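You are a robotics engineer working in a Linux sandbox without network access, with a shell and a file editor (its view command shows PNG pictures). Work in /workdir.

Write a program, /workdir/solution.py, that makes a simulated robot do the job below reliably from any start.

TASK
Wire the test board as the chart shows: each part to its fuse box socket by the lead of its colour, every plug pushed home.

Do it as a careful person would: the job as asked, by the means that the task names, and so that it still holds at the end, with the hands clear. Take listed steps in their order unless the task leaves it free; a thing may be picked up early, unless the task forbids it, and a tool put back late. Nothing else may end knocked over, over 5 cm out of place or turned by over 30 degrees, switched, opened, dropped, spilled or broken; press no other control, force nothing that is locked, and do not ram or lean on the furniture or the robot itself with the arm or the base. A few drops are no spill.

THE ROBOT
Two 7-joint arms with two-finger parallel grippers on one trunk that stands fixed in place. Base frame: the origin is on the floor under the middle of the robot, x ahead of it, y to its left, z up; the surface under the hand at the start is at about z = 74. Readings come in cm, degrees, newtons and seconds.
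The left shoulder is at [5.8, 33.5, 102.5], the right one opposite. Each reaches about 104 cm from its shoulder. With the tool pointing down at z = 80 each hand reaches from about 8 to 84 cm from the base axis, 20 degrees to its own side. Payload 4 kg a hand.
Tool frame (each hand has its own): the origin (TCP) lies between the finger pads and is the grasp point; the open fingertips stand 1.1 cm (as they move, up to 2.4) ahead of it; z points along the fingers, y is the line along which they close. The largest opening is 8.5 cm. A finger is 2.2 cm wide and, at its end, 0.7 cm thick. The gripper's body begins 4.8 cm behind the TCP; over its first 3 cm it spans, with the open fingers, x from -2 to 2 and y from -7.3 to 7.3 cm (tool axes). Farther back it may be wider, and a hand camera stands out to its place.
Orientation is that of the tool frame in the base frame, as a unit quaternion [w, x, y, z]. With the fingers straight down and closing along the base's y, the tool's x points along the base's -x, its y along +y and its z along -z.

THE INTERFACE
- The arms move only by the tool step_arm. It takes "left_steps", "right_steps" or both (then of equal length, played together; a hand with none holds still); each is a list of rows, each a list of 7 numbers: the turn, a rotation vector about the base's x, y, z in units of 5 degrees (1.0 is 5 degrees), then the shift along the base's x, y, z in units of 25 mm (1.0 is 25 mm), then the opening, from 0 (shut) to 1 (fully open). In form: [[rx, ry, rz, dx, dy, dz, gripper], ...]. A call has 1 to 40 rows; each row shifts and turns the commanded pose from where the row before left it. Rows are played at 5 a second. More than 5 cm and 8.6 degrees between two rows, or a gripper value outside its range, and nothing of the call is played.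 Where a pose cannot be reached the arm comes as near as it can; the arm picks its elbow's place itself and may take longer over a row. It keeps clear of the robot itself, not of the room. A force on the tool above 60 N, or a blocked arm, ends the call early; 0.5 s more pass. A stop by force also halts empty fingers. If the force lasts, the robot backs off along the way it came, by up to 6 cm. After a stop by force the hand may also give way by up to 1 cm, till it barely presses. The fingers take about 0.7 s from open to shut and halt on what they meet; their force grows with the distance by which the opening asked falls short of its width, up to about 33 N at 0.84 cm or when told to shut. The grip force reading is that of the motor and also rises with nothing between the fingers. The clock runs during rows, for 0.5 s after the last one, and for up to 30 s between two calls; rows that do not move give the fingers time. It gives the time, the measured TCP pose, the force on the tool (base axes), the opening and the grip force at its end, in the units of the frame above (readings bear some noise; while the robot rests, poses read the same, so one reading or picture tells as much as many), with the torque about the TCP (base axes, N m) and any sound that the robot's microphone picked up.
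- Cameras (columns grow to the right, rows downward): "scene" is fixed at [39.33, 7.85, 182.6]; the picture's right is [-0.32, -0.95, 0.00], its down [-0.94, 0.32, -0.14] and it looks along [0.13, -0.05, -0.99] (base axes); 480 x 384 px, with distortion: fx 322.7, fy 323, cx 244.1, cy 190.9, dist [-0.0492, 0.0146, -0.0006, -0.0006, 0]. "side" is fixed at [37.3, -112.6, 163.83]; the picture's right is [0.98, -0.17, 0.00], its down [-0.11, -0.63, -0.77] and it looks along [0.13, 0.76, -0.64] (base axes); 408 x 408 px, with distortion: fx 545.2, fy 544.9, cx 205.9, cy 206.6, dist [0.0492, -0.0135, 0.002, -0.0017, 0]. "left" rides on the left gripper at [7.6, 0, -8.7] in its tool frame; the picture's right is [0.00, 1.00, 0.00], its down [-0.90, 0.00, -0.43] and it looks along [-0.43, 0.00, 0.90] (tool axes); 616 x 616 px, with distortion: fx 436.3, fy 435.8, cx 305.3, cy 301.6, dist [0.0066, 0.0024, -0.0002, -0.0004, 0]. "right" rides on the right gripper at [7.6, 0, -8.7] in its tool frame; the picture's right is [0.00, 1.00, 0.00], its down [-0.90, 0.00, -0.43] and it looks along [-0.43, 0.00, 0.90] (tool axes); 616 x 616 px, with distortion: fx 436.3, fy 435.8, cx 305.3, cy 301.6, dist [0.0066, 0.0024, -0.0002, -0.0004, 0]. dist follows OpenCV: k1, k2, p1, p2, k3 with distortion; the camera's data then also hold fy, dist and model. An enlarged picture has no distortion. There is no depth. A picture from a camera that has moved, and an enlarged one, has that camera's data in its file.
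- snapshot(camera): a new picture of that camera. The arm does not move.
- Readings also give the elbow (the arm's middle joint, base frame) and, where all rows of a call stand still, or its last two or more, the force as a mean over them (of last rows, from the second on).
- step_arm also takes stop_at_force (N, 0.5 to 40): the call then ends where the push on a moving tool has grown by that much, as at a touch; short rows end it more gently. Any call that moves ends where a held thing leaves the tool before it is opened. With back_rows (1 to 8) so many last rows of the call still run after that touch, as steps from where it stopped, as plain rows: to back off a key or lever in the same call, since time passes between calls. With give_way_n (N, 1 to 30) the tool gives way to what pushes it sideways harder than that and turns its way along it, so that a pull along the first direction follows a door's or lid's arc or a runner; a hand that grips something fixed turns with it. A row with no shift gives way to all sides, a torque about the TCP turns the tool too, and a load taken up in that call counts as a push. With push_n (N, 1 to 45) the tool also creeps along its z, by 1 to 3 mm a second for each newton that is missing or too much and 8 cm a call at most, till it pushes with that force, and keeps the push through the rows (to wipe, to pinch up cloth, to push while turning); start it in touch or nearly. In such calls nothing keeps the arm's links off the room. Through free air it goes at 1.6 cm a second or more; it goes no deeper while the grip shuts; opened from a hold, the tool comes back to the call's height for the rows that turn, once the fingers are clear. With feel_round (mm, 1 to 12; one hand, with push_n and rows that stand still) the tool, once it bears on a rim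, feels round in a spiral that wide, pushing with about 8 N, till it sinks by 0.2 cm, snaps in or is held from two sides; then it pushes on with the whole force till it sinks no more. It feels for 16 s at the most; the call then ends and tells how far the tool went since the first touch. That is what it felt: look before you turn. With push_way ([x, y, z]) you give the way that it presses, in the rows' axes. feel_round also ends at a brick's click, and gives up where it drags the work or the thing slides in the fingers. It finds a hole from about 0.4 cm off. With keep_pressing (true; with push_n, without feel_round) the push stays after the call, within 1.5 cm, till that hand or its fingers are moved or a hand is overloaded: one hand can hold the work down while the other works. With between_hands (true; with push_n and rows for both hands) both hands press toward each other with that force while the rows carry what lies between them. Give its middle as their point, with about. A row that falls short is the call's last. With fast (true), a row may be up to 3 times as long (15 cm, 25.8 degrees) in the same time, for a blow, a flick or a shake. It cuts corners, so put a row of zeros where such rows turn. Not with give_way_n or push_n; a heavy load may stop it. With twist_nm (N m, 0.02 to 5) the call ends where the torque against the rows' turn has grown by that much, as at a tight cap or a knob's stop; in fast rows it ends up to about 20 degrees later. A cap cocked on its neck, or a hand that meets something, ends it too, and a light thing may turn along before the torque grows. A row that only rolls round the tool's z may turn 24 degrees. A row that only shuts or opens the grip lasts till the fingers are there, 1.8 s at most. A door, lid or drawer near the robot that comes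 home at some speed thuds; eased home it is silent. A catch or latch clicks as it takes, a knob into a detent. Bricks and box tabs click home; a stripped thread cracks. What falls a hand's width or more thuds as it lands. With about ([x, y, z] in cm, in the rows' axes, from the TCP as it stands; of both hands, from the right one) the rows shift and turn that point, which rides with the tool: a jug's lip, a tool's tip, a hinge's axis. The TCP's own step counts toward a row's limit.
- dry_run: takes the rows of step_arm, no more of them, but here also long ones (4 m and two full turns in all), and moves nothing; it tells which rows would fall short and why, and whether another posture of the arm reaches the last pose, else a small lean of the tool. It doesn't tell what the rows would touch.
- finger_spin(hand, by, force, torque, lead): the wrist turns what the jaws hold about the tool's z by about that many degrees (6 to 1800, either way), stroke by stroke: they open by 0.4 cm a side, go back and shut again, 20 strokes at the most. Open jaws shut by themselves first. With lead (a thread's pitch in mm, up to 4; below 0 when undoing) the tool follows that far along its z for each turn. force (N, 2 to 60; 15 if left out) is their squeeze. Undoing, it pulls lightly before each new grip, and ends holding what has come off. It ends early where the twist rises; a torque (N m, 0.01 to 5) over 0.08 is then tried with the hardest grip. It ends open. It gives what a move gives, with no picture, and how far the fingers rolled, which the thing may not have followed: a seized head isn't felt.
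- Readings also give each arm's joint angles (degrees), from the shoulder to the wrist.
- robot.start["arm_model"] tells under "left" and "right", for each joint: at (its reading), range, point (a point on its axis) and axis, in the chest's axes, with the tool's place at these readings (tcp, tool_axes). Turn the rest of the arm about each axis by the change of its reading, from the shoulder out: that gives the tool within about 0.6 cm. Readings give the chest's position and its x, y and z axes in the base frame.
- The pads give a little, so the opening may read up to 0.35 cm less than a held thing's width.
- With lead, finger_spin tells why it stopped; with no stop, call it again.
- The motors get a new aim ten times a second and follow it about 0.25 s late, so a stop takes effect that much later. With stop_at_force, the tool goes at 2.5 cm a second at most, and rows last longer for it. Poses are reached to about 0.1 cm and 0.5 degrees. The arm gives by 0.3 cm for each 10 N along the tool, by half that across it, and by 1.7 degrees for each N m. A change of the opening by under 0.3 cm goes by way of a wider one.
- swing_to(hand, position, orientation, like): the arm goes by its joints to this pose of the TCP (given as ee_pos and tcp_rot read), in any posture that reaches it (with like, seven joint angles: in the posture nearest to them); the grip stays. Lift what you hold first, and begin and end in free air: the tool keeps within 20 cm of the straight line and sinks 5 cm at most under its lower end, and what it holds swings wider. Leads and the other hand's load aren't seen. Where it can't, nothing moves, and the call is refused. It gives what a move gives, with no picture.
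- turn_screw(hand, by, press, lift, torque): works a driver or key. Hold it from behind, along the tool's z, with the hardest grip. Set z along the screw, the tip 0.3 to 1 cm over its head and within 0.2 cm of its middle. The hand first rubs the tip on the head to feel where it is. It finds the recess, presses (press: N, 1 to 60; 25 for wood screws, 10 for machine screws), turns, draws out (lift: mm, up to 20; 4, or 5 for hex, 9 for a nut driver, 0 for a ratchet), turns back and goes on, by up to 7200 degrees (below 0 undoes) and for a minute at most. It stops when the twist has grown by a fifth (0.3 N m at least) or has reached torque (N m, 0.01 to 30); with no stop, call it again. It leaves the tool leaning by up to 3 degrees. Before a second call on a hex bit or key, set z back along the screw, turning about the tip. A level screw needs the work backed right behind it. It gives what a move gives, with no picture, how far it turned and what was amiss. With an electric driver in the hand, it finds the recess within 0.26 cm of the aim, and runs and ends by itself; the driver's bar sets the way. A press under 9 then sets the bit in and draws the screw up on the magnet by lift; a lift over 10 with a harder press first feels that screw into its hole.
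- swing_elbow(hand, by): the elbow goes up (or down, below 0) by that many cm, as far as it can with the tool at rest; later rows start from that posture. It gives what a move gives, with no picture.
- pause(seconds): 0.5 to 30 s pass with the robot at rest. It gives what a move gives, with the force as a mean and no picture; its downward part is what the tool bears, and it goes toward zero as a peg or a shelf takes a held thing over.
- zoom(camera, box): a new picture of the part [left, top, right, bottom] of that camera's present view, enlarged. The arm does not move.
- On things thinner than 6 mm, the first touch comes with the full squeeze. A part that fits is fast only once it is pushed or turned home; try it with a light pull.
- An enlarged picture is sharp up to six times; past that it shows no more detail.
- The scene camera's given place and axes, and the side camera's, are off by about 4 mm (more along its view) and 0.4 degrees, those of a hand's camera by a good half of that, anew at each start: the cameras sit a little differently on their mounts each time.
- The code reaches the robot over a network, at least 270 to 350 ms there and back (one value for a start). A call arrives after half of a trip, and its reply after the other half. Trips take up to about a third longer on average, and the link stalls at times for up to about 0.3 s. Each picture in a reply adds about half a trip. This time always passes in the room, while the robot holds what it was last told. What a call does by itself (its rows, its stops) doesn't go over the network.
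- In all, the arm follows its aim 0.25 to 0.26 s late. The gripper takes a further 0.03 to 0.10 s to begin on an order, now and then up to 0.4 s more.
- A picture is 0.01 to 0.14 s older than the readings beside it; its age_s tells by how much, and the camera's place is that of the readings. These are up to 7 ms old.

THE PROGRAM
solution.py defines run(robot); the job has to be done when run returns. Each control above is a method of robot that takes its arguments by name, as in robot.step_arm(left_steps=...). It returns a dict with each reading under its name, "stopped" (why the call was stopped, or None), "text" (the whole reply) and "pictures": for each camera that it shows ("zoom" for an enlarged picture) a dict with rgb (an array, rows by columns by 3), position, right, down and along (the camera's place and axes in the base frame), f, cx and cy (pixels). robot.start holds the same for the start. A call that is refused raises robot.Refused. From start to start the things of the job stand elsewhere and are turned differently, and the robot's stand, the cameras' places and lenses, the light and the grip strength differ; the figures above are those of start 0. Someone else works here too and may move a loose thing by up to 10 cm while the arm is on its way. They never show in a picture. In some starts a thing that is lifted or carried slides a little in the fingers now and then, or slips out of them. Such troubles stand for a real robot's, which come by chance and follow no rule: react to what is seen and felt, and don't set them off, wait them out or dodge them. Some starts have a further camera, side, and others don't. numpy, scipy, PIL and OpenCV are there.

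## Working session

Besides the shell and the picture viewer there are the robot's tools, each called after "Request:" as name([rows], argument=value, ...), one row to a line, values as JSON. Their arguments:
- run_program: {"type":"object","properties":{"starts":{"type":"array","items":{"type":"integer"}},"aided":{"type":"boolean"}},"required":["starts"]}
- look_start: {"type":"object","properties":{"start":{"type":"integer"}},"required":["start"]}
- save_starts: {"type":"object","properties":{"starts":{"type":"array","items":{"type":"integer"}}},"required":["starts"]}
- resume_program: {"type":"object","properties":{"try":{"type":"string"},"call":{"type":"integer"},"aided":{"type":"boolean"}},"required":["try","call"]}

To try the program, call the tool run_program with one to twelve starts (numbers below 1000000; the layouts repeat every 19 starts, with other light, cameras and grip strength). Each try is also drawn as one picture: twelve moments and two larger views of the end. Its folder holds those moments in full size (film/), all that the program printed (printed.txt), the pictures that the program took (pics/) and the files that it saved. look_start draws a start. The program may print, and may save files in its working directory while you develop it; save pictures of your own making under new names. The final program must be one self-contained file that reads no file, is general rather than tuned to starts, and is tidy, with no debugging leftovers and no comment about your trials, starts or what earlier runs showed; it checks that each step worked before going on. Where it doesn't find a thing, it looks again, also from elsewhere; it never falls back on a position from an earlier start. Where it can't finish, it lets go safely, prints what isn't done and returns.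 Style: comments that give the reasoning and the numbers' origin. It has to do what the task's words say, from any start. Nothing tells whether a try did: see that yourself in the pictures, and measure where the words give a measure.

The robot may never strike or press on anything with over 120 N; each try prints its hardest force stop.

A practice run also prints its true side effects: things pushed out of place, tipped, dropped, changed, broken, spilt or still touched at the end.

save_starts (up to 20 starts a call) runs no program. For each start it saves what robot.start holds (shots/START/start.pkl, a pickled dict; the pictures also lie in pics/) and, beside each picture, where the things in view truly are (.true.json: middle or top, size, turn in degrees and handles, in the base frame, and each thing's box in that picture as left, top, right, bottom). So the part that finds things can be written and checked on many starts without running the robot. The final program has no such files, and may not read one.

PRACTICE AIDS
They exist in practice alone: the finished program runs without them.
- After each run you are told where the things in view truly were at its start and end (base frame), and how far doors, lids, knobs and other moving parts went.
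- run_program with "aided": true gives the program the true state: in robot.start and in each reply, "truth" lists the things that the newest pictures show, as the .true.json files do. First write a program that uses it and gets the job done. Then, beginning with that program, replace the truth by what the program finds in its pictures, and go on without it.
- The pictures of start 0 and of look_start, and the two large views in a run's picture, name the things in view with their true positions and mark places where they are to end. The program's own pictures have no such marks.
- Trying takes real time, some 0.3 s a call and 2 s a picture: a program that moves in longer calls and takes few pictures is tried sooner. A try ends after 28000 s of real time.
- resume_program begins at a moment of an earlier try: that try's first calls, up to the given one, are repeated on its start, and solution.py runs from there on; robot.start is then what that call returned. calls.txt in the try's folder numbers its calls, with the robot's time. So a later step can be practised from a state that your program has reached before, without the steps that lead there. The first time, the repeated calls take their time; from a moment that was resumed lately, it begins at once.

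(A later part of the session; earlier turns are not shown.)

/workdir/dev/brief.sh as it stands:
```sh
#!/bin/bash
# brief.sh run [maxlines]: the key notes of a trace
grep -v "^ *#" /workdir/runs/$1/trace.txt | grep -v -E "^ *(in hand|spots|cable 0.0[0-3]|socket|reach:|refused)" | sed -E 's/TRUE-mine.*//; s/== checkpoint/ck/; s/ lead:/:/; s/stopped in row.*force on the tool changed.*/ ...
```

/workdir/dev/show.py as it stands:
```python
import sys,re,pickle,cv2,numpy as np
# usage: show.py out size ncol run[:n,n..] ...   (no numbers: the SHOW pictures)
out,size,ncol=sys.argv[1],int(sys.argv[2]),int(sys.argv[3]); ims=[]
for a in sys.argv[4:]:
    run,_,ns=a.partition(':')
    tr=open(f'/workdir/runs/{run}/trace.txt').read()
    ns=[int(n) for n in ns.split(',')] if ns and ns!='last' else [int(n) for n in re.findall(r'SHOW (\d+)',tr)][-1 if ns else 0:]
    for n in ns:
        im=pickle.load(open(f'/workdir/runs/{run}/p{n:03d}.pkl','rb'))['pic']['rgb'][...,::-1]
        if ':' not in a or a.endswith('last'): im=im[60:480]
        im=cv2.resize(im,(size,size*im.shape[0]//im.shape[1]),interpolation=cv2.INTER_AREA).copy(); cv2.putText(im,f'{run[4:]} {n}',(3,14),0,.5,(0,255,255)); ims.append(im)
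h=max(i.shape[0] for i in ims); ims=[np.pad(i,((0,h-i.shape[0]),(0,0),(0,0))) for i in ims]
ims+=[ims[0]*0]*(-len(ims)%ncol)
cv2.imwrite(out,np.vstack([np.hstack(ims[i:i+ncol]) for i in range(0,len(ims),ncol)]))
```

```bash
cd /workdir && cat src/60_leads.py src/70_grips.py
```

```text
# ---------------------------------------------------------------- leads and plugs

class Plug:
    """Where a plug is: the middle of its body and the direction of its pin."""

    def __init__(self, place, axis):
        self.place, self.axis = np.asarray(place, float), unit(axis)
        self.tip = self.place + TIP_AHEAD * self.axis
        self.tail = self.place - BOOT_BEHIND * self.axis

    def carried(self, place, frame):
        """From the frame of a tool with this pose to the base frame."""
        return Plug(frame @ self.place + place, frame @ self.axis)

    def held(self, place, frame):
        """From the base frame to that of a tool with this pose."""
        return Plug((self.place - place) @ frame, self.axis @ frame)

    def turned_solid(self, *profile):
        """The corners of a round solid about the axis, given as (place along it, radius)."""
        across = unit(np.cross(self.axis, np.eye(3)[np.abs(self.axis).argmin()]))
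        angles = np.linspace(0, 2 * np.pi, 24, endpoint=False)[:, None]
        ring = np.cos(angles) * across + np.sin(angles) * np.cross(self.axis, across)
        return np.vstack([self.place + along * self.axis + radius * ring for along, radius in profile])

    def solids(self):
        """The coloured parts: the body and the boot."""
        half, r = BODY_LENGTH / 2, BODY_RADIUS
        return [self.turned_solid((half, r - EDGE), (half - EDGE, r), (EDGE - half, r), (-half, r - EDGE)),
                self.turned_solid((-half, BOOT_RADII[0]), (-BOOT_BEHIND, BOOT_RADII[1]))]


def outside(view, pixels, solids):
    """How many pixels each of these lies outside the solids' outline (below 0: inside)."""
    distances = []
    for corners in solids:
        uv = view.project(corners)
        hull = uv[cv2.convexHull(uv.astype(np.float32), returnPoints=False)[:, 0]]
        normals = unit((np.roll(hull, -1, 0) - hull) @ [[0, -1], [1, 0]])
        distances.append((pixels @ normals.T - (hull * normals).sum(1)).max(1))
    return np.min(distances, axis=0)


class Outline:
    """The pixels round a plug in one view, to compare with the outline of a pose."""

    def __init__(self, view, colour, plug, margin=0.6):
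        self.view = view
        self.scale = view.focal[0] / ((plug.place - view.place) @ view.axes[2])     # pixels per cm
        uv = view.project(np.vstack(plug.solids()))
        low = np.maximum(uv.min(0) - margin * self.scale, 0).astype(int)
        high = np.minimum(uv.max(0) + margin * self.scale, view.rgb.shape[1::-1]).astype(int)
        stride = max(1, int(self.scale / 16))
        pixels = np.mgrid[low[0]:max(low[0], high[0]):stride,
                          low[1]:max(low[1], high[1]):stride].reshape(2, -1).T
        at = pixels[:, 1], pixels[:, 0]
        others = sum(sureness for name, sureness in view.colours().items() if name != colour)
        cable = plug.turned_solid((0.1 - BOOT_BEHIND, 0.3), (-BOOT_BEHIND - 1.5, 1.0))
        # What the hand, another lead or the plug's own cable covers says nothing either way.
        telling = ((outside(view, pixels, plug.solids()) < margin * self.scale) & (view.hidden[at] == 0)
                   & (others[at] < 0.3) & (outside(view, pixels, [cable]) > 0))
        self.pixels, self.seen = pixels[telling], view.colours()[colour][at][telling]
        self.area = (stride / self.scale) ** 2      # cm^2 for each pixel

    def misses(self, plug, swell):
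        """swell is how many cm blur and glare make the coloured patch larger all round."""
        gap = outside(self.view, self.pixels, plug.solids()) / self.scale - swell
        model = 0.5 - 0.5 * np.tanh(gap / max(0.05, 0.9 / self.scale))
        return (model - self.seen) * np.sqrt(self.area)

    def agreement(self, plug):
        """The coloured area inside the outline less that round it, as a share of a whole plug's."""
        gap = outside(self.view, self.pixels, plug.solids()) / self.scale
        return (self.seen[gap < 0].sum() - 0.5 * self.seen[gap > 0.15].sum()) * self.area / 4.0


def fit_plug(views, colour, guess, floor):
    """The pose whose outline fits a loose plug best in these views, and its worst agreement."""
    def pose(v):
        return Plug(v[:3], heading(v[3]) * np.cos(v[4]) + UP * np.sin(v[4]))

    def afloat(v):
        """How far the body is over the floor, level or with its tail lifted by the cable."""
        return v[2] - floor - (EDGE + (BODY_RADIUS - EDGE) * np.cos(v[4])
                               + (BODY_LENGTH / 2 - EDGE) * abs(np.sin(v[4])))

    def misses(v):
        return np.concatenate([np.r_[afloat(v), v[4:]] / doubt]
                              + [outline.misses(pose(v), swell) / 0.05 for outline, swell in zip(outlines, v[5:])])

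    # One picture tells no height, so then the plug is taken to lie level on what is under it.
    doubt = np.r_[(0.15, 0.08) if len(views) == 1 else (0.75, 0.6), [0.05] * len(views)]
    v = np.r_[guess.place, np.arctan2(guess.axis[1], guess.axis[0]), np.arcsin(guess.axis[2]), [0.0] * len(views)]
    for margin in (0.8, 0.4):
        outlines = [Outline(view, colour, pose(v), margin) for view in views]
        v = least_squares(misses, v, x_scale=0.1, max_nfev=8, ftol=1e-3).x
        if len(views) > 1 and afloat(v) < CABLE_RADIUS:
            v[2] -= afloat(v)   # no cable fits under it, so it rests on the floor
            doubt[0] = 0.01
    return pose(v), min(outline.agreement(pose(v)) for outline in outlines)


class LeadMap:
    """The leads as seen from above, in the board's frame, on whatever they lie on."""

    CELL = 0.125
    XS, YS = np.arange(TABLE_AREA[0], PARTS[0], CELL), np.arange(-62, 62, CELL)

    def __init__(self, views, board, height=CABLE_RADIUS):
        self.height = height
        self.points = board.to_base(grid(self.XS, self.YS, 0.0))
        self.points[..., 2] = board.floor(self.points) + height
        self.masks = {}
        for colour in HUES:
            mask = np.max([view.sample(view.colours()[colour], self.points) for view in views], axis=0) > 0.45
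            # Specks arise where two leads meet and their colours mix.
            _, labels, stats, _ = cv2.connectedComponentsWithStats(mask.astype(np.uint8))
            self.masks[colour] = mask & (stats[:, 4] * self.CELL ** 2 > 0.4)[labels]

    def thick_spots(self, colour):
        """Rough poses of the patches of a colour that are too thick to be cable."""
        # Closing fills the glint that runs along a plug.
        mask = cv2.morphologyEx(self.masks[colour].astype(np.uint8), cv2.MORPH_CLOSE, np.ones((3, 3), np.uint8))
        depth = cv2.distanceTransform(mask, cv2.DIST_L2, 5) * self.CELL
        count, labels = cv2.connectedComponents((depth > 0.7 * BODY_RADIUS).astype(np.uint8))
        for i in range(1, count):
            core = self.points[labels == i]
            if 0.25 < len(core) * self.CELL ** 2 < 5:
                yield core.mean(0), np.linalg.eigh(np.cov(core.T))[1][:, 2]

    def lying_on(self, colour):
        """The other leads that hide a stretch of this one, and so lie on top of it."""
        count, labels = cv2.connectedComponents(self.masks[colour].astype(np.uint8))
        pieces = [cv2.dilate((labels == i).astype(np.uint8), np.ones((5, 5), np.uint8)) > 0
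                  for i in range(1, count)]
        return {other for other, mask in self.masks.items()
                if other != colour and sum((piece & mask).any() for piece in pieces) > 1}

    def room(self, colours, points):
        """How far these points of the board's frame lie from the leads of these colours."""
        others = np.any([mask & (name in colours) for name, mask in self.masks.items()], axis=0)
        distance = cv2.distanceTransform((~others).astype(np.uint8), cv2.DIST_L2, 5) * self.CELL
        return distance[np.searchsorted(self.XS[:-1], points[..., 0]), np.searchsorted(self.YS[:-1], points[..., 1])]

    def in_the_way(self, place, frame, opening, colour, spare):
        """The area of leads that the fingers would meet at this pose or in shutting.

        The lead to be gripped does not count within spare cm of the fingers' middle.
        """
        area = 0.0
        for name, mask in self.masks.items():
            thick = cv2.morphologyEx(mask.astype(np.uint8), cv2.MORPH_OPEN, np.ones((7, 7), np.uint8))[mask] > 0
            tops = self.points[mask] + np.outer(np.where(thick, 2 * BODY_RADIUS, 2 * CABLE_RADIUS) - self.height, UP)
            x, y, z = ((tops - place) @ frame).T
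            hit = (np.abs(x) < 1.2) & (z < fingertip_ahead(0)) & (np.abs(y) < opening / 2 + 1.1)
            area += (hit & ((name != colour) | (np.abs(y) > spare))).sum() * self.CELL ** 2
        return area


def spot_plugs(view, colour, board):
    """The loose plugs of a colour that a view shows whole."""
    standing = [board.seated(k).solids() for k, filled in board.filled.items() if filled == colour]
    found = []
    for place, along in LeadMap([view], board, BODY_RADIUS).thick_spots(colour):
        if any(outside(view, view.project(place[None]), solids)[0] < 0 for solids in standing):
            continue
        floor = place[2] - BODY_RADIUS
        # The boot, which is coloured, tells the plug's tail from its bare pin.
        plug, agreement = max((fit_plug([view], colour, Plug(place, s * along * [1, 1, 0]), floor) for s in (1, -1)),
                              key=lambda fit: fit[1])
        if agreement > 0.6 and view.sees(np.array([plug.tip, plug.tail])).all():
            found.append((agreement, plug))
    return [plug for _, plug in sorted(found, key=lambda pair: -pair[0])]


def slide_in_hand(view, colour, held):
    """How far an enlarged hand picture shows a held plug (tool frame) to have slid along itself.

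    Also returns how well the picture then agrees with a plug's outline.
    """
    def pose(slide):
        return Plug(held.place + slide * held.axis, held.axis).carried(*view.tool)

    # The pads mirror the plug, so only the lane between them counts.
    lane = np.array([[x, y, z] for x, z in ((6, 9), (-7, -3)) for y in (-0.5, 0.5)])
    view.hidden[:] = 255
    cv2.fillConvexPoly(view.hidden, cv2.convexHull(
        view.project(lane @ view.tool[1].T + view.tool[0]).round().astype(np.int32)), 0)
    outline = Outline(view, colour, pose(0.0), margin=1.5)
    slide = min(np.arange(-1.5, 1.51, 0.05), key=lambda s: (outline.misses(pose(s), 0.0) ** 2).sum())
    return slide, outline.agreement(pose(slide))


def cable_over(view, socket, plug):
    """The area of cable that a view shows between a socket and the face of a plug that hovers over it."""
    pixels = np.mgrid[0:view.rgb.shape[1]:4, 0:view.rgb.shape[0]:4].reshape(2, -1).T
    scale = view.focal[0] / ((socket - view.place) @ view.axes[2])
    gap = Plug(socket, UP).turned_solid((0.0, BODY_RADIUS + 0.25), (PIN_LENGTH + 0.3, BODY_RADIUS + 0.25))
    # The bare pin mirrors the plug, and the plug may sit a little lower than it is thought to.
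    own = [plug.turned_solid((TIP_AHEAD, 0.25), (0.0, 0.25)),
           plug.turned_solid((BODY_LENGTH / 2 + 0.25, BODY_RADIUS + 0.1), (0.0, BODY_RADIUS + 0.1))]
    columns, rows = pixels[(outside(view, pixels, [gap]) < 0) & (outside(view, pixels, own) > 0)].T
    # What looks much thicker than a cable would at the socket is nearer to the camera.
    disc = cv2.getStructuringElement(cv2.MORPH_ELLIPSE, (int(3.2 * CABLE_RADIUS * scale) | 1,) * 2)
    thin = [cv2.morphologyEx((sureness > 0.6).astype(np.uint8), cv2.MORPH_TOPHAT, disc)
            for sureness in view.colours().values()]
    return np.any(thin, axis=0)[rows, columns].sum() * (4 / scale) ** 2


def rise_in_socket(view, colour, board, socket):
    """How far a view shows a standing plug to be short of home, and how well it shows the plug."""
    outline = Outline(view, colour, board.seated(socket, PIN_LENGTH / 2), margin=0.8)
    rise = min(np.arange(-0.3, PIN_LENGTH + 0.3, 0.05),
               key=lambda r: (outline.misses(board.seated(socket, r), 0.0) ** 2).sum())
    return rise, outline.agreement(board.seated(socket, rise))


# ---------------------------------------------------------------- grips

# The fingers lean this far from the vertical on a lying plug. Any more and the
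# gripper's back meets the table; any less and the camera meets the board once
# the plug is stood up.
LEAN = np.radians(55)
AJAR = 2.6          # the opening round a plug: 0.65 cm to spare on each side
PAD_WIDTH = 2.2
FACE_GAP = 0.55     # from a held plug's face back to the fingertips: a cable fits under them at a socket
ROOM = 0.5          # the least that the hand keeps from fixed things and standing plugs
LIFT = 8.0          # over a grip on the table: the plug shows whole between the open fingers from here
HAND_POINTS = [outline_points(solids) for solids in gripper_solids(AJAR)]

# A pose of the tool, the point from which it is reached by straight moves, and what it costs.
Stop = collections.namedtuple("Stop", "place frame over cost")


def from_above(place, frame, cost=0.0):
    return Stop(place, frame, place + UP * LIFT, cost)


def slant_grip(plug, floor):
    """The tool pose that takes a plug slantwise from its cable side."""
    over = unit(UP - plug.axis * plug.axis[2])
    x, z = plug.axis * np.cos(LEAN) + over * np.sin(LEAN), plug.axis * np.sin(LEAN) - over * np.cos(LEAN)
    # The fingertips' one corner all but touches the table; their other stays behind the body's face.
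    corner = (plug.place + plug.axis * (BODY_LENGTH / 2 - FACE_GAP - PAD_WIDTH * np.cos(LEAN))
              - over * (BODY_RADIUS - 0.1))
    corner[2] = max(corner[2], floor + 0.1)
    return corner + x * PAD_WIDTH / 2 - z * fingertip_ahead(2 * BODY_RADIUS), np.c_[x, np.cross(z, x), z]


LEVEL_PLUG = Plug(UP * BODY_RADIUS, heading(0))
IN_SLANT_GRIP = LEVEL_PLUG.held(*slant_grip(LEVEL_PLUG, 0.0))


def upright_grip(plug, tips, sense):
    """The tool pose that pinches a plug from above, with the fingertips at the height tips.

    The camera is on the pin's side for sense 1, and on the cable's for -1.
    """
    x = sense * unit(plug.axis * [1, 1, 0])
    return np.r_[plug.place[:2], tips + fingertip_ahead(2 * BODY_RADIUS)], np.c_[x, np.cross(-UP, x), -UP]


def tool_pose(held, plug, across):
    """The tool pose that makes a held plug into this one, the fingers closing along across."""
    def axes(axis, side):
        return np.c_[axis, side, np.cross(axis, side)]

    frame = axes(plug.axis, across) @ axes(held.axis, [0.0, 1.0, 0.0]).T
    return plug.place - frame @ held.place, frame


def pose_to_lay(held, plug):
    """The tool pose that lays a held plug down as this one, with the hand above it."""
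    return min((tool_pose(held, plug, s * np.cross(UP, plug.axis)) for s in (1, -1)),
               key=lambda pose: pose[1][2, 2])


def hand_room(board, place, frame, but=None, floor=True):
    """How far the gripper, ajar at this pose, is from fixed things and standing plugs.

    The fingers may come 0.3 cm closer than the rest, and down to the table.
    """
    fingers, rest = (points @ frame.T + place for points in HAND_POINTS)
    return min(board.clearance(fingers, but, table=False).min() + 0.3, board.clearance(rest, but, floor).min())


def crowding(board, socket, azimuth):
    """How much the other plugs and their cables are in the way of a hand at a socket.

    Seen from above, the hand lies low from the socket back to its camera.
    """
    def apart(some, others):
        return np.linalg.norm((some[:, None] - others)[..., :2], axis=2).min()

    hand = board.sockets[socket] - np.outer(np.arange(14), heading(azimuth))
    others = {k: colour for k, colour in board.filled.items() if k != socket}
    gaps = np.array([apart(hand, board.sockets[[k]]) for k in others])
    # A neighbour in the fuse row, 4 cm off, counts 1; one under the hand will not do.
    cost = np.where(gaps < 3, np.inf, np.clip((6.5 - gaps) / 2.5, 0, None) ** 2).sum()
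    for j, k in itertools.combinations(others, 2):
        if others[j] == others[k]:
            arch = np.linspace(board.sockets[j], board.sockets[k], 25)
            # An arch is some 9 cm high and may lean over by as much.
            cost += max(0.0, 4 - apart(hand, arch)) / 2 + (socket in TERMINALS) * max(0.0, 9 - apart(hand[:1], arch))
    return cost


def entries(board, held, socket, offset):
    """The stops that have a held plug home in a socket, each reached from this offset."""
    stops = []
    for azimuth in board.yaw + np.radians(np.arange(-90, 91, 15)):
        place, frame = tool_pose(held, board.seated(socket), np.cross(UP, heading(azimuth)))
        room, cost = hand_room(board, place, frame, socket), crowding(board, socket, azimuth)
        if room > ROOM and np.isfinite(cost):
            stops.append(Stop(place, frame, place + offset, cost + 4 * max(0.0, 0.8 - room)))
    return stops


def postures_over(arm, stops):
    """An arm's postures for going in to any of these stops: rows of (which, cost, joint angles)."""
    rows = [np.empty((0, 9))]
    for which, stop in enumerate(stops):
        q, cost = arm.postures(stop.over, stop.frame)
        if len(q):
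            cost = cost + stop.cost + arm.strain(arm.settle(q, stop.place, stop.frame))
            rows.append(np.c_[np.full(len(q), which), cost, q][np.isfinite(cost)])
    return np.vstack(rows)


def travel(start, goals):
    """What it costs to go between postures; the wrist's joints count most, as they wave the plug."""
    return np.linalg.norm((goals - start) * [0.4, 0.4, 0.4, 0.4, 0.6, 0.6, 0.5], axis=-1) ** 1.5
```

```bash
cd /workdir && sed -n 1,300p src/80_job.py
```

```text
# ---------------------------------------------------------------- the job

ASIDE = 4.5         # for the looks from both sides: as far as the plug stays between the open fingers
HOVER = 0.45        # the pin's tip over the socket's top before the push
GATE = 9.0          # in front of the fuse row, where no cable arches: a lead's first plug comes down here
DRAWN_UP = 19.0     # over a lead's standing plug; the rest of the cable goes in bends
STRIPS = (36, 11, -11, -36)     # an overview shows 25 cm to either side of these

# Where a held plug is to go: stops(held) gives the stops to choose from. The way there
# leads through the points in through, and may be raised by any of the rises.
Errand = collections.namedtuple("Errand", "stops through rises")
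FREE, TIED = (0, 5, 10, 15), (0, 2)     # the rises for a loose lead, and with its other end plugged in


class Awkward(Failed):
    """A plug cannot be taken in this way where and how it lies."""


class Job:
    """Plugs the leads in one by one, and keeps track of what lies and stands where."""

    def __init__(self, rig, wiring):
        self.rig, self.board, self.wiring = rig, rig.board, wiring
        self.hand = "right"     # the hand that is out; the other is parked
        self.held = None        # the plug in that hand, in the tool frame
        self.trailing = None    # where the other plug of a loose lead lay when that one was taken
        self.strips = {}        # the newest overview of each strip
        self.loose = {}         # for each lead, the plugs seen since it was last touched
        self.proud = set()      # sockets with a plug that stands in them but is not home
        self.side = {colour: 0.0 for colour in wiring}      # where along the board each lead lay

    def use(self, hand):
        self.rig.park(OTHER[hand])
        self.hand = hand

    def empty(self, colour):
        return [socket for socket in self.wiring[colour] if socket not in self.board.filled]

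    def anchor(self, colour, but=None):
        """Where the cable leaves the lead's standing plug, or None."""
        return next((self.board.seated(socket).tail for socket in self.wiring[colour]
                     if socket in self.board.filled and socket != but), None)

    # -- finding

    def overview(self, y):
        """A new picture from above of a strip of the table in front of the parts."""
        target = self.board.to_base([-12, y, 0.0])
        if target[1] * SIDE[self.hand] < -14:
            self.use(OTHER[self.hand])
        outward = 30 * np.sign(target[1] - 33 * SIDE[self.hand])
        self.strips[y] = self.rig.look_from(self.hand, target, [(38, 0, 5), (36, 0, -5), (34, 0, 20),
                                                                (34, outward, 10), (34, 2 * outward, 25)])
        return self.strips[y]

    def add_plugs(self, view, colour):
        known = self.loose.setdefault(colour, [])
        known += [plug for plug in spot_plugs(view, colour, self.board)
                  if all(np.linalg.norm(plug.place - other.place) > 1.5 for other in known)]
        if known:
            self.side[colour] = np.mean([self.board.to_board(plug.place)[1] for plug in known])

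    def scan(self):
        """Look over the whole table, from the side of the hand that is out."""
        self.loose = {}
        for y in np.multiply(STRIPS, SIDE[self.hand]):
            view = self.overview(y)
            for colour in self.wiring:
                self.add_plugs(view, colour)

    def find(self, colour):
        """A lead's loose plugs; unless they are known, looks for them, first where the lead was.

        The one nearer to the fuse box comes first: carrying it there only draws
        the rest of the lead along itself, and leaves the other plug out in the open.
        """
        if not self.loose.get(colour):
            for y in sorted(STRIPS, key=lambda y: abs(y - self.side[colour])):
                if len(self.loose.get(colour, [])) < len(self.empty(colour)):
                    self.add_plugs(self.overview(y), colour)
        fuse = self.board.sockets[self.wiring[colour][0]]
        return sorted(self.loose.pop(colour), key=lambda plug: np.linalg.norm(plug.place - fuse))

    def order(self):
        """The order of the leads that has least in each one's way, on the table and on the board."""
        leads = LeadMap(self.strips.values(), self.board)
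        above = {colour: leads.lying_on(colour) for colour in self.wiring}
        middle = {colour: np.array([leads.XS @ mask.sum(1), leads.YS @ mask.sum(0)]) / max(mask.sum(), 1)
                  for colour, mask in leads.masks.items()}

        @functools.lru_cache(None)
        def hindrance(colour, waiting):
            board = Board(*self.board.origin, self.board.yaw)
            board.filled = {k: c for c, pair in self.wiring.items() if c not in waiting for k in pair}
            # A lead on top would be carried along; one nearer to the board only gets this one laid across it.
            cost = 20 * len(above[colour] & waiting) + 1.5 * sum(
                middle[c][0] > middle[colour][0] and abs(middle[c][1] - middle[colour][1]) < 25 for c in waiting)
            for socket in self.wiring[colour]:
                cost += min((stop.cost for stop in entries(board, IN_SLANT_GRIP, socket, UP)), default=50)
                board.filled[socket] = colour
            return cost

        return min(itertools.permutations(self.wiring),
                   key=lambda order: sum(hindrance(c, frozenset(order[i:])) for i, c in enumerate(order)))

    # -- where a plug can go

    def floor_at(self, plug):
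        """The highest of what lies under a plug and under the fingertips beside it."""
        across = unit(np.cross(UP, plug.axis))
        return self.board.floor(plug.place + np.outer([-2.1, -1, 0, 1, 2.1], across)).max()

    def to_socket(self, colour):
        """A lead's first plug comes in low from the front, which pushes other cables
        aside and leaves its other plug out on the table. The second is drawn up over
        the first, so that the slack hangs clear of the other plugs on the way across."""
        socket, anchor = self.empty(colour)[0], self.anchor(colour)
        if anchor is None:
            offset, through, rises = self.board.frame @ [-GATE, 0, PIN_LENGTH + 1.5], [], FREE
        else:
            span = np.linalg.norm((anchor - self.board.sockets[socket])[:2])
            offset = UP * np.clip(np.sqrt(max(TETHER ** 2 - span ** 2, 0)) - 2, 7, DRAWN_UP)
            through, rises = [anchor + UP * DRAWN_UP], TIED
        return Errand(lambda held: entries(self.board, held, socket, offset), through, rises)

    def to_table(self, colour, pivot, through, away_from):
        """To a free place on the table from which the lead can be plugged in.

        The stiff cable would turn the plug unless it runs straight back to the
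        pivot: the lead's standing plug, or its loose one, which is drawn along.
        """
        board, tied = self.board, self.anchor(colour) is not None
        leads = LeadMap(self.strips.values(), board)
        lying = [other for other in self.wiring if other != colour and self.empty(other)]
        fuse, spots = board.sockets[self.wiring[colour][0]], []
        radii = (22, 24.5, 27) if tied else STRETCHED + np.arange(1, 18, 4)
        for angle, radius in itertools.product(np.radians(np.arange(0, 360, 4)), radii):
            laid = Plug(np.r_[pivot[:2], board.origin[2] + BODY_RADIUS] + radius * heading(angle), heading(angle))
            ends = [laid] if tied else [laid, Plug(laid.place - STRETCHED * laid.axis, -laid.axis)]
            plug = min(ends, key=lambda plug: np.linalg.norm(plug.place - fuse))     # the next to be taken
            x, y, _ = board.to_board([laid.place, plug.place]).T
            if x.min() < TABLE_AREA[0] + 3 or x.max() > PLATE[0] - 3 or np.abs(y).max() > 48:
                continue
            free = min(leads.room(lying, board.to_board([p.place + s * p.axis for s in (-1, 0, 1)])).min()
                       for p in (laid, plug))
            # A plug that is let go may roll or turn, so more room than the hand needs counts.
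            room = min(hand_room(board, *slant_grip(Plug(plug.place, turn(UP, off) @ plug.axis), 0.0))
                       for off in (-0.2, 0.2))
            grip = from_above(*slant_grip(plug, 0.0))
            strain = min(postures_over(arm, [grip])[:, 1].min(initial=np.inf) for arm in self.rig.arms.values())
            cost = (4 * max(0.0, 2.6 - free) + max(0.0, 4 - free) + 6 * max(0.0, 1.5 - room)
                    + max(0.0, 5 - np.linalg.norm(laid.place - away_from)))
            spots.append((cost + strain, cost, laid, plug, grip))
        onward, good = self.to_socket(colour), []
        for rough, cost, laid, plug, grip in sorted(spots, key=lambda spot: spot[0])[:24]:
            if np.isfinite(rough) and len(good) < 8:
                good += [(cost + way[0], laid) for way in itertools.islice(self.ways(plug, [grip], onward), 1)]
        note('spots', [(round(float(c), 1), board.to_board(p.place)[:2]) for c, p in good[:3]])
        return Errand(lambda held: [from_above(*pose_to_lay(held, laid), cost) for cost, laid in good],
                      through, TIED if tied else FREE)

    def aside(self, colour, place):
        """To the table, for a plug that is at this place."""
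        anchor, over_board = self.anchor(colour), self.board.to_board(place)[0] > PLATE[0]
        if anchor is not None:
            return self.to_table(colour, anchor, [anchor + UP * DRAWN_UP] if over_board else [], place)
        behind = (self.trailing - place) * [1, 1, 0]
        return self.to_table(colour, place + unit(behind) * min(np.linalg.norm(behind), STRETCHED), [], place)

    def plan(self, hand, start, errand, stops, goals, **setting):
        """The way from a posture to over one of the stops, and that stop; or None."""
        for row in goals[np.argsort(goals[:, 1] + travel(start, goals[:, 2:]))[:10]]:
            way = self.rig.route(hand, start, row[2:], errand.rises, errand.through, **setting)
            if way is not None:
                return way, stops[int(row[0])]
        return None

    def carry(self, errand):
        """Bring the held plug over its goal; returns the stop that it is to go in to."""
        rig, hand, stops = self.rig, self.hand, errand.stops(self.held)
        plan = self.plan(hand, rig.joints(hand), errand, stops, postures_over(rig.arms[hand], stops))
        if plan is None:
            raise Failed("there is no clear way for the plug")
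        way, stop = plan
        rig.follow(hand, way, (stop.over, stop.frame))
        return stop

    # -- taking a plug

    def ways(self, plug, grips, errand):
        """The ways to take a plug by one of these stops and go on with the errand, easiest first.

        Each is (cost, hand, which stop, posture over it).
        """
        rig, choices = self.rig, []
        for which, grip in enumerate(grips):
            stops = errand.stops(plug.held(grip.place, grip.frame))
            for hand, arm in rig.arms.items():
                starts = postures_over(arm, [grip])
                goals = postures_over(arm, stops) if len(starts) else []
                if len(goals):
                    cost = (starts[:, 1] + 0.3 * (hand != self.hand)
                            + (goals[:, 1] + travel(starts[:, None, 2:], goals[:, 2:])).min(1))
                    choices += [(cost[i], hand, which, starts[i, 2:], stops, goals) for i in np.argsort(cost)[:12:2]]
        turns = collections.Counter()
        for cost, hand, which, q, stops, goals in sorted(choices, key=lambda choice: choice[0]):
            turns[hand] += 1
            if turns[hand] > 8:
                continue
            arm, grip = rig.arms[hand], grips[which]
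            links = arm_spheres(arm, arm.settle(q[None], grip.place, grip.frame))
            if (self.board.clearance(links).min() > 6 and rig.room_along(hand, q[None], later=True)[0] > 1
                    and self.plan(hand, q, errand, stops, goals, later=True)):
                yield cost, hand, which, q

    def reach_for(self, plug, grips, errand):
        """Bring a hand over one of a plug's grips, ready for the errand; returns which grip that is."""
        for cost, hand, which, q in self.ways(plug, grips, errand):
            self.use(hand)
            note('reach', hand, round(cost, 2), np.degrees(q).round())
            with contextlib.suppress(Failed):
                self.rig.go(hand, grips[which].over, grips[which].frame, like=q)
                return which
        raise Awkward("no arm has room to take the plug")

    def look_again(self, plug, colour):
        """A new picture, and the plug as it shows there; fails if it has gone or been turned."""
        view = self.rig.look(self.hand)
        for now in spot_plugs(view, colour, self.board):
            if np.linalg.norm(now.place - plug.place) < 4 and now.axis @ plug.axis > 0.9:
                return view, now
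        raise Failed("the plug is no longer where it was seen")

    def close_in(self, plug, colour, grip):
        """Measure a plug from over the stop grip(plug); returns it and the leads round it.

        Looks from both sides tell how high it lies and how far its cable lifts its tail.
        """
        middle, plug = self.look_again(plug, colour)
        _, frame, over, _ = grip(plug)
        views = [middle]
        for side in (ASIDE, -ASIDE):
            stand = over + side * frame[:, 1]
            if hand_room(self.board, stand, frame) < 3:
                stand += UP * 5
            self.rig.step(self.hand, stand, frame)
            views.append(self.rig.look(self.hand))
        floor = self.board.floor(plug.place)
        plug, agreement = fit_plug(views, colour, plug, floor)
        note('plug', self.board.to_board(plug.place), plug.axis, 'over floor %.2f agreement %.2f' % (plug.place[2] - floor, agreement), truth_of(self, colour, plug))
        if agreement < 0.6:
            raise Failed("the plug moved between two looks")
        return plug, LeadMap([middle], self.board)

    def holding(self):
        return abs(self.rig.opening(self.hand) - 2 * BODY_RADIUS) < 0.15

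    def shut_on(self, plug, grip):
        """Bring the fingers in round a plug, and shut them on it."""
        rig, hand, way = self.rig, self.hand, unit(grip.place - grip.over)
        rig.glide(hand, grip.over, grip.frame, opening=AJAR)
        rig.glide(hand, grip.place - 1.8 * way)
        if rig.step(hand, grip.place, pace=0.45, stop_at_force=5) and (grip.place - rig.pose(hand)[0]) @ way > 0.2:
            raise Awkward("the fingers met something beside the plug")
        rig.step(hand, opening=0, rest=1)
        if not self.holding():
            raise Failed(f"the fingers shut to {rig.opening(hand):.2f} cm, not on a plug alone")
        # Shutting centres the plug between the pads and leaves the rest of its pose alone.
        held = plug.held(*rig.pose(hand))
        self.held = Plug(held.place * [1, 0, 1], held.axis * [1, 0, 1])

    def take(self, plug, colour, errand):
        """Lift a lying plug in the slantwise grip, which can stand it in a socket."""
        def grip(plug):
            place, frame = slant_grip(plug, self.floor_at(plug))
            if hand_room(self.board, place, frame) < ROOM or place[2] > slant_grip(plug, 0.0)[0][2] + 0.15:
                raise Awkward("the hand has no room at the plug")
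            return from_above(place, frame)

        self.reach_for(plug, [grip(plug)], errand)
        plug, leads = self.close_in(plug, colour, grip)
        stop = grip(plug)
        if not -0.55 < plug.axis[2] < 0.12:
            raise Awkward("the plug lies too steeply")
        if leads.in_the_way(stop.place, stop.frame, AJAR, colour, BODY_RADIUS + 0.35) > 0.05:
            raise Awkward("a cable lies too close to the plug")
        self.shut_on(plug, stop)
        self.rig.glide(self.hand, stop.over, pace=2.0)

    def shift(self, plug, colour):
        """Pinch a plug from above, which needs less room, and lay it in a free place."""
        def grip(plug, sense):
            # The tips stay over any cable beside the plug, yet under the plug's widest part.
            tips = max(self.floor_at(plug) + 0.1, plug.place[2] - 0.25)
            place, frame = upright_grip(plug, tips, sense)
            if tips > plug.place[2] or hand_room(self.board, place, frame) < ROOM:
                raise Awkward("the fingers have no room at the plug")
            return from_above(place, frame)

        grips = {}
```

```bash
cd /workdir && sed -n 301,600p src/80_job.py
```

```text
        for sense in (1, -1):
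            with contextlib.suppress(Awkward):
                grips[sense] = grip(plug, sense)
        if not grips:
            raise Awkward("the fingers have no room at the plug")
        errand = self.aside(colour, plug.place)
        sense = list(grips)[self.reach_for(plug, list(grips.values()), errand)]
        plug, _ = self.close_in(plug, colour, lambda plug: grip(plug, sense))
        stop = grip(plug, sense)
        self.shut_on(plug, stop)
        self.rig.glide(self.hand, stop.over, pace=2.0)
        self.lay_down(errand)

    def unplug(self, colour, socket):
        """Pull a standing plug and lay it on the table; a loose other end is lifted out after it."""
        rig, board, plug = self.rig, self.board, self.board.seated(socket)
        grips = [stop._replace(over=stop.place - 15 * stop.frame[:, 2])
                 for stop in entries(board, IN_SLANT_GRIP, socket, UP)]
        self.trailing = board.to_base([-11, np.copysign(28, self.side[colour]), 0])
        del board.filled[socket]    # the way on is planned for when it is out
        if self.anchor(colour) is None:
            # High enough for the other plug to hang free, or lower where the arm cannot do that.
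            through = [plug.tail + UP * STRETCHED, self.trailing + UP * (STRETCHED + 4)]
            errand = self.to_table(colour, self.trailing, through, plug.place)._replace(rises=(0, -7, -14))
        else:
            errand = self.aside(colour, plug.place)
        board.filled[socket] = colour
        stop = grips[self.reach_for(plug, grips, errand)]
        self.shut_on(plug, stop)
        del board.filled[socket]
        self.proud.discard(socket)
        rig.glide(self.hand, stop.place + UP * 2, pace=0.5)
        rig.glide(self.hand, stop.place + UP * 7, pace=2.0)
        self.lay_down(errand)

    # -- putting a plug down

    def let_go(self, way):
        """Open just enough to free the plug, and draw the fingers back this way."""
        rig, hand = self.rig, self.hand
        rig.step(hand, opening=AJAR, rest=1)
        self.held = None
        rig.step(hand, rig.aim[hand][0] + way, pace=1.5)
        self.rise()

    def rise(self):
        rig, hand = self.rig, self.hand
        place = rig.aim[hand][0]
        rig.step(hand, place + UP * max(0.0, self.board.origin[2] + 20 - place[2]))
        rig.step(hand, opening=FULL_OPEN)

    def lay_down(self, errand):
        place = self.carry(errand).place
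        self.rig.glide(self.hand, place + UP * 1.5, pace=2.0)
        self.rig.step(self.hand, place + UP * 0.05, pace=0.45, stop_at_force=4)
        self.let_go(UP * 3)

    # -- pushing a plug home

    def close_up(self):
        """An enlarged picture of the held plug and of what lies just ahead of its pin."""
        if not self.holding():
            raise Failed("the plug has left the fingers")
        picture = self.rig.robot.start["pictures"][self.hand]
        x, y, z = CAMERA_AXES @ (self.held.place + self.held.axis * 0.5 - CAMERA_AT)
        return self.rig.enlarge(self.hand, np.array([x, y]) / z * picture["f"] + [picture["cx"], picture["cy"]], 240)

    def check_hold(self, colour):
        """See that the plug is still between the pads, and near enough to where it was gripped."""
        slide, agreement = slide_in_hand(self.close_up(), colour, self.held)
        note('in hand %.2f %.2f' % (slide, agreement), truth_of(self, colour))
        if agreement > 0.6 and abs(slide) > FACE_GAP - 0.1:
            self.held = Plug(self.held.place + slide * self.held.axis, self.held.axis)
            raise Failed("the plug has slid in the fingers")

    def clear_socket(self, socket, home, frame):
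        """Get cables out from under the hovering plug; returns whether none shows there any more.

        Coming down anew beside the socket sheds a cable that the plug has pressed
        down, and a low round of the pin rakes away one that lies there.
        """
        def clear():
            view = self.close_up()
            area = cable_over(view, self.board.sockets[socket], self.held.carried(*view.tool))
            note('cable %.2f' % area, 'SHOW %d' % rig.ncall if area > 0.03 else '')
            return area < 0.1

        def beside(angle, most):
            """A place of the tool off to one side, as far out as the hand has room."""
            places = home + UP * (PIN_LENGTH + 0.12) + np.arange(0, most, 0.2)[:, None] * heading(angle)
            return [places[0], *itertools.takewhile(
                lambda place: hand_room(self.board, place, frame, socket) > ROOM, places)][-1]

        rig, hand = self.rig, self.hand
        for angle in np.arctan2(frame[1, 2], frame[0, 2]) + np.radians([180, 90, 270]):
            if clear():
                return True
            stand = beside(angle, 3.1)
            for place in (home + UP * 9, stand + UP * 8, stand + UP * 0.6):
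                rig.glide(hand, place)
            for around in angle + np.radians(np.arange(0, 361, 60)):
                if rig.step(hand, beside(around, 1.7), pace=0.45, stop_at_force=8):
                    break
            rig.glide(hand, home + UP * (PIN_LENGTH + HOVER))
        return clear()

    def press(self, force, rows=8, **options):
        """Press the held plug straight down with this force, in newtons."""
        self.rig.call("step_arm", **{self.hand + "_steps": [[0.0] * 7] * rows},
                      push_n=force, push_way=[0, 0, -1], **options)
        self.rig.aim[self.hand] = self.rig.pose(self.hand)

    def push_home(self, colour, socket, stop):
        """Push the held plug home from over its stop."""
        rig, hand, home, frame = self.rig, self.hand, stop.place, stop.frame
        hover = home + UP * (PIN_LENGTH + HOVER)
        down = np.r_[stop.over[:2], hover[2]]
        rig.glide(hand, down + UP, pace=2.0)
        self.check_hold(colour)
        rig.glide(hand, down)
        rig.glide(hand, hover, pace=0.5, stop_at_force=10)
        clear = self.clear_socket(socket, home, frame)
        # The socket's catch takes about 11 N to pass, and more under a side load.
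        snaps = rig.heard.count("snap")
        self.press(14, rows=3, feel_round=4)
        note('tip', rig.pose(hand)[0] - home)
        if rig.heard.count("snap") == snaps and clear and rig.pose(hand)[0][2] < home[2] + 0.65:
            self.press(20)
        if rig.heard.count("snap") == snaps:
            rig.step(hand, home + UP * 7, pace=1.5)
            raise Failed("the plug did not snap home")
        self.board.filled[socket] = colour
        # A plug that went in askew rights itself when let go; a second press then seats it fully.
        self.held = None
        rig.glide(hand, opening=AJAR, rest=1)
        rig.glide(hand, tool_pose(IN_SLANT_GRIP, self.board.seated(socket), frame[:, 1])[0] + UP * 0.1)
        rig.step(hand, opening=0, rest=1)
        if self.holding():
            self.press(15)
        self.let_go(-7 * frame[:, 2])

    def plug_in(self, plug, colour):
        errand = self.to_socket(colour)
        self.take(plug, colour, errand)
        self.check_hold(colour)
        self.push_home(colour, self.empty(colour)[0], self.carry(errand))

    # -- one lead, and all of them

    def advance(self, colour, tried):
        """Plug in one end of a lead or, if it lies badly for that, lay it better.

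        tried holds the ways and places that have had their turn; each gets two.
        Returns False if nothing is left to try.
        """
        def fresh(way, place):
            return sum(w == way and np.linalg.norm(p - place) < 1 for w, p in tried) < 2

        for socket in self.proud & set(self.wiring[colour]):
            self.unplug(colour, socket)
            return True
        plugs = self.find(colour)
        options = list(itertools.product((self.plug_in, self.shift), plugs))
        if len(plugs) > 1:
            options.append(options.pop(1))      # with the far end first, the stiff cable flings the near one about
        for way, plug in options:
            if fresh(way, plug.place):
                tried.append((way, plug.place))
                self.trailing = next((other.place for other in plugs if other is not plug),
                                     plug.place - STRETCHED * plug.axis)
                try:
                    way(plug, colour)
                    return True
                except Awkward as trouble:
                    print(f"{colour} lead: {trouble}")
                    tried.append((way, plug.place))
                    self.rise()
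        # A loose end that cannot be seen or taken comes out with the end that is plugged in.
        for socket in set(self.wiring[colour]) & set(self.board.filled):
            if not any(way == self.unplug for way, _ in tried):
                tried.append((self.unplug, self.board.sockets[socket]))
                self.unplug(colour, socket)
                return True
        return False

    def recover(self, colour):
        """After a failed step: lay down what is still held, never on the board, and get the hand clear."""
        rig, hand = self.rig, self.hand
        if self.held is not None and self.holding():
            place = rig.pose(hand)[0]
            rig.step(hand, place + UP * max(0.0, self.board.origin[2] + 13 - place[2]))
            try:
                return self.lay_down(self.aside(colour, place))
            except Failed as trouble:
                print(f"{colour} lead: {trouble}")
            place, anchor = rig.pose(hand)[0], self.anchor(colour)
            front = self.board.to_base([-17, self.board.to_board(place if anchor is None else anchor)[1], 2])
            rig.step(hand, np.r_[front[:2], max(place[2], self.board.origin[2] + 15)], pace=1.5)
            rig.step(hand, front, pace=0.5, stop_at_force=4)
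        self.let_go(UP * 3)

    def done(self, colour):
        return all(socket in self.board.filled and socket not in self.proud for socket in self.wiring[colour])

    def wire(self, colour):
        """Work on a lead till both its plugs are home, or till it had better wait for the others."""
        tried = []
        for _ in range(10):
            if self.done(colour):
                return
            checkpoint(self, colour)
            pops = self.rig.heard.count("pop")
            try:
                if not self.advance(colour, tried):
                    return
            except Failed as trouble:
                print(f"{colour} lead: {trouble}")
                self.recover(colour)
            if self.rig.heard.count("pop") > pops:    # some plug has come out
                self.review()

    def review(self):
        """Look closely at all sockets and correct what is thought to stand in them.

        Returns the sockets that no look showed clearly.
        """
        rig, board = self.rig, self.board
        unsure = {socket: colour for colour, pair in self.wiring.items() for socket in pair}
        for y, azimuth in ((0, 0), (19, 0), (-19, 0), (-8, 35), (8, -35), (22, -30), (-22, 30)):
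            if not any(abs(SOCKETS[socket, 1] - y) < 14 for socket in unsure):
                continue
            target = board.to_base([5, y, 4])
            try:
                if target[1] * SIDE[self.hand] < -10 or azimuth * SIDE[self.hand] > 0:
                    self.use(OTHER[self.hand])
                view = rig.look_from(self.hand, target, [(32, azimuth, 48), (34, azimuth - 15 * SIDE[self.hand], 40)])
            except Failed:
                continue
            note('SHOW', rig.ncall) if (y, azimuth) == (0, 0) else 0
            for socket, colour in list(unsure.items()):
                plug = board.seated(socket, PIN_LENGTH / 2)
                if abs(SOCKETS[socket, 1] - y) < 14 and view.sees(np.vstack(plug.solids())).all():
                    rise, agreement = rise_in_socket(rig.enlarge(self.hand, view.project(plug.place), 120),
                                                     colour, board, socket)
                    note('socket', socket, 'rise %.2f agreement %.2f' % (rise, agreement))
                    if agreement > 0.6:
                        # A plug that has not passed the catch stands 0.45 cm high.
                        if rise > 0.3 or socket not in board.filled:
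                            self.proud.add(socket)
                        board.filled[socket] = unsure.pop(socket)
                    elif agreement < 0.25:
                        board.filled.pop(socket, None)
                        self.proud.discard(socket)
                        del unsure[socket]
        return set(unsure)

    def work(self):
        """Wire all leads; those that had to wait or have come loose get further rounds."""
        self.scan()
        order = self.order()
        print("wiring in the order", ", ".join(order))
        for _ in range(4):
            for colour in order:
                self.wire(colour)
            checkpoint(self, 'end')
            unseen = self.review()
            if all(self.done(colour) for colour in order):
                break
            self.scan()
        for socket in unseen & set(self.board.filled):
            print(f"a {self.board.filled[socket]} plug snapped home, but no picture confirms it")


def run(robot):
    rig, job = Rig(robot), None
    for _ in range(3):      # a failure outside one lead's work starts the looking anew
        try:
            job = job or Job(rig, survey(rig))
            job.work()
            break
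        except Failed as trouble:
            print(trouble)
    for hand in HANDS:
        try:
            rig.step(hand, opening=FULL_OPEN)
            rig.park(hand)
        except Failed as trouble:
            print(trouble)
    missing = [colour for colour in HUES if job is None or not job.done(colour)]
    print(f"not wired: {', '.join(missing)}" if missing else "all five leads are wired")
```

```bash
cd /workdir && ls runs | tail -14; for s in 3 5 6; do echo "== $s"; dev/brief.sh 018_start$s 30 | grep -B0 -A1 "did not snap" | cut -c1-700; done
```

```text
017_start13
017_start5
018_start12
018_start14
018_start15
018_start16
018_start17
018_start18
018_start2
018_start3
018_start5
018_start6
018_start8
018_start9
== 3
ck 408 green | left 1.17 | plug [-17.8 -12.08 0.65] [-0.77 -0.64 0. ] h 0.65 a 0.99  | tip [-0.42 0.26 -0.02] | green: the plug did not snap home | 
ck 447 green | left 4.58 | plug [-19.62 -6.94 0.65] [-1. 0.04 -0. ] h 0.65 a 0.99  | cable 0.58 SHOW 471 | cable 0.11 SHOW 483 | cable 0.18 SHOW 495 | cable 0.56 SHOW 507 | tip [-0.1 0.13 -0.03] | green: the plug did not snap home | 
ck 520 green | right 4.96 | plug [-19.63 -6.78 0.65] [-0.99 0.12 0. ] h 0.65 a 0.99  | cable 0.17 SHOW 543 | tip [-0.12 0.05 -0.11] | 
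== 5
ck 203 green | left 1.06 | plug [-17.87 -12.26 0.67] [-0.76 -0.65 0.02] h 0.67 a 0.95  | tip [-0.27 0.23 -0.06] | green: the plug did not snap home | 
ck 241 green | left 2.41 | plug [-17.09 -11.11 0.66] [-0.98 -0.19 0.01] h 0.66 a 0.96  | cable 0.44 SHOW 263 | cable 0.05 SHOW 275 | tip [ 0.03 -0.08 -0.07] | 
== 6
ck 199 green | left 1.09 | plug [-20.55 -9.35 0.65] [-0.83 -0.56 -0. ] h 0.65 a 0.97  | tip [-0.51 0.13 0.05] | green: the plug did not snap home | 
ck 238 green | right 2.7 | plug [-19.72 -6.71 0.65] [-0.99 0.14 -0. ] h 0.65 a 0.99  | tip [-0.03 -0.07 -0.06] | 
```

```bash
cd /workdir && for s in 3 5; do echo "== $s"; grep -n -B14 "did not snap" runs/018_start$s/trace.txt | cut -c1-230 | head -48; done
```

```text
== 3
514-       #426 t=901.7 swing  L [54.35, 10.13, 97.77] J [-18, 35, -63, 97, 39, 48, 124] w 1.27 F [-0.9, 0.5, 0.6] dJ 1   
515-       #427 t=903.5 swing  L [60.9, 15.96, 99.6] J [-23, 32, -60, 100, 54, 40, 129] w 1.27 F [1.1, 0.8, -0.9] dJ 1   
516-       #428 t=904.9 swing  L [63.81, 17.99, 99.14] J [-23, 34, -58, 100, 60, 37, 132] w 1.27 F [-0.3, 0.4, 0.5] dJ 1   
517-       #429 t=907.5 step_  L [63.75, 17.99, 82.64] J [-10, 46, -37, 110, 108, 23, 84] w 1.27 F [0.5, -0.8, 0.2]   
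518-       #430 t=907.5 zoom left    
519-    in hand 0.00 0.71 TRUE-mine [0.01 0.08 0.04] tilt 0 mine 0
520-       #431 t=909.2 step_  L [63.8, 18.03, 81.61] J [-11, 47, -38, 111, 112, 25, 81] w 1.27 F [-0.9, 0.4, -0.5]   
521-       #432 t=910.4 step_  L [63.8, 18.01, 81.66] J [-11, 47, -38, 111, 112, 25, 81] w 1.27 F [0.04, -0.1, 0.19]   
522-       #433 t=910.4 zoom left    
523-    cable 0.00 
524-       #434 t=929.0 step_  L [63.37, 18.2, 80.11] J [-14, 51, -41, 114, 127, 29, 72] w 1.27 F [-0.13, -0.11, 7.89]   
525-    tip [-0.42  0.26 -0.02]
526-       #435 t=931.5 step_  L [63.45, 18.18, 79.96] J [-15, 52, -42, 114, 129, 30, 70] w 1.27 F [-3.94, -0.01, 17.77]   
527-       #436 t=933.4 step_  L [63.71, 17.96, 85.85] J [-10, 40, -34, 112, 108, 18, 84] w 1.27 F [0.3, -0.9, -0.2]   
528:green lead: the plug did not snap home
--
599-       #498 t=1038.8 step_  L [63.02, 15.02, 81.85] J [-5, 46, -36, 111, 111, 26, 77] w 1.31 F [0.1, -0.9, 0.3]   
600-       #499 t=1040.5 step_  L [63.48, 16.42, 81.12] J [-7, 47, -36, 111, 114, 25, 77] w 1.31 F [-0.4, -1.3, -0.1]   
601-       #500 t=1042.3 step_  L [64.98, 16.86, 81.16] J [-7, 48, -34, 108, 111, 23, 80] w 1.31 F [-0.5, -0.3, 1.1]   
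602-       #501 t=1044.0 step_  L [65.46, 18.33, 81.13] J [-8, 48, -33, 108, 112, 21, 81] w 1.31 F [-0.7, 0.0, -0.2]   
603-       #502 t=1045.7 step_  L [64.26, 19.48, 81.15] J [-11, 47, -35, 111, 115, 22, 78] w 1.31 F [0.3, -0.6, -0.1]   
604-       #503 t=1047.5 step_  L [62.75, 19.0, 81.14] J [-12, 47, -37, 113, 118, 24, 75] w 1.31 F [-0.6, -1.1, -0.6]   
605-       #504 t=1049.2 step_  L [62.27, 17.61, 81.11] J [-10, 47, -37, 114, 117, 26, 74] w 1.31 F [0.4, -0.1, 0.0]   
606-       #505 t=1050.9 step_  L [63.44, 16.38, 81.12] J [-7, 47, -36, 111, 114, 25, 77] w 1.31 F [-0.5, -0.1, 0.9]   
607-       #506 t=1052.0 step_  L [63.8, 17.96, 81.4] J [-9, 47, -35, 111, 114, 23, 78] w 1.31 F [-0.6, 0.2, 0.4]   
608-       #507 t=1052.0 zoom left    
609-    cable 0.56 SHOW 507
610-       #508 t=1070.6 step_  L [63.74, 18.06, 80.09] J [-12, 50, -39, 113, 126, 28, 70] w 1.31 F [-0.07, -0.92, 7.89]   
611-    tip [-0.1   0.13 -0.03]
612-       #509 t=1072.5 step_  L [63.91, 18.59, 86.59] J [-7, 38, -30, 111, 103, 16, 86] w 1.31 F [-0.5, 0.4, -0.6]   
613:green lead: the plug did not snap home
== 5
271-       #221 t=466.4 swing  L [49.35, 5.09, 97.77] J [-11, 29, -60, 103, 38, 42, 116] w 1.28 F [0.3, -0.7, 0.0] dJ 1   
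272-       #222 t=468.2 swing  L [55.98, 10.87, 99.55] J [-13, 26, -55, 106, 54, 36, 120] w 1.28 F [-0.2, -0.4, 0.4] dJ 1   
273-       #223 t=469.5 swing  L [58.9, 12.96, 99.06] J [-14, 27, -52, 106, 59, 34, 122] w 1.28 F [0.7, -0.2, 0.3] dJ 1   
274-       #224 t=472.2 step_  L [58.74, 13.0, 82.49] J [-1, 43, -36, 117, 115, 28, 67] w 1.28 F [0.9, 0.6, -0.3]   
275-       #225 t=472.2 zoom left    
276-    in hand 0.00 0.64 TRUE-mine [-0.09 -0.05 -0.01] tilt 1 mine 0
277-       #226 t=473.8 step_  L [58.88, 13.07, 81.48] J [-2, 45, -36, 117, 118, 30, 65] w 1.28 F [0.3, 0.0, -0.6]   
278-       #227 t=474.9 step_  L [58.86, 13.05, 81.51] J [-1, 45, -36, 117, 118, 30, 65] w 1.28 F [0.12, -0.26, -0.26]   
279-       #228 t=474.9 zoom left    
280-    cable 0.00 
281-       #229 t=493.4 step_  L [58.58, 13.2, 80.0] J [-4, 48, -38, 119, 129, 32, 59] w 1.28 F [-0.52, -0.25, 7.66]   
282-    tip [-0.27  0.23 -0.06]
283-       #230 t=495.8 step_  L [58.68, 13.17, 79.86] J [-5, 49, -39, 120, 130, 34, 58] w 1.33 F [-5.82, -6.34, 18.03]   
284-       #231 t=497.7 step_  L [58.94, 13.7, 85.82] J [-1, 37, -32, 117, 110, 22, 72] w 1.27 F [0.4, -0.5, -1.0]   
285:green lead: the plug did not snap home
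```

```bash
cd /workdir && grep -n -E "^ *(43[3-6]|508)\b" runs/018_start3/calls.txt | cut -c1-600; ls runs/018_start3/ | head -5; ls runs/018_start3/p4[3-4]*; python3 dev/show.py /tmp/a.png 400 4 018_start3:430,433,471,507 018_start5:225,228,263,275 && echo ok
```

```text
433:433 910.8 s zoom
434:434 929.0 s step_arm
435:435 931.5 s step_arm
436:436 933.4 s step_arm
508:508 1070.6 s step_arm
calls.txt
ck036.pkl
ck065.pkl
ck088.pkl
ck122.pkl
runs/018_start3/p430.pkl
runs/018_start3/p433.pkl
runs/018_start3/p449.pkl
ok
```

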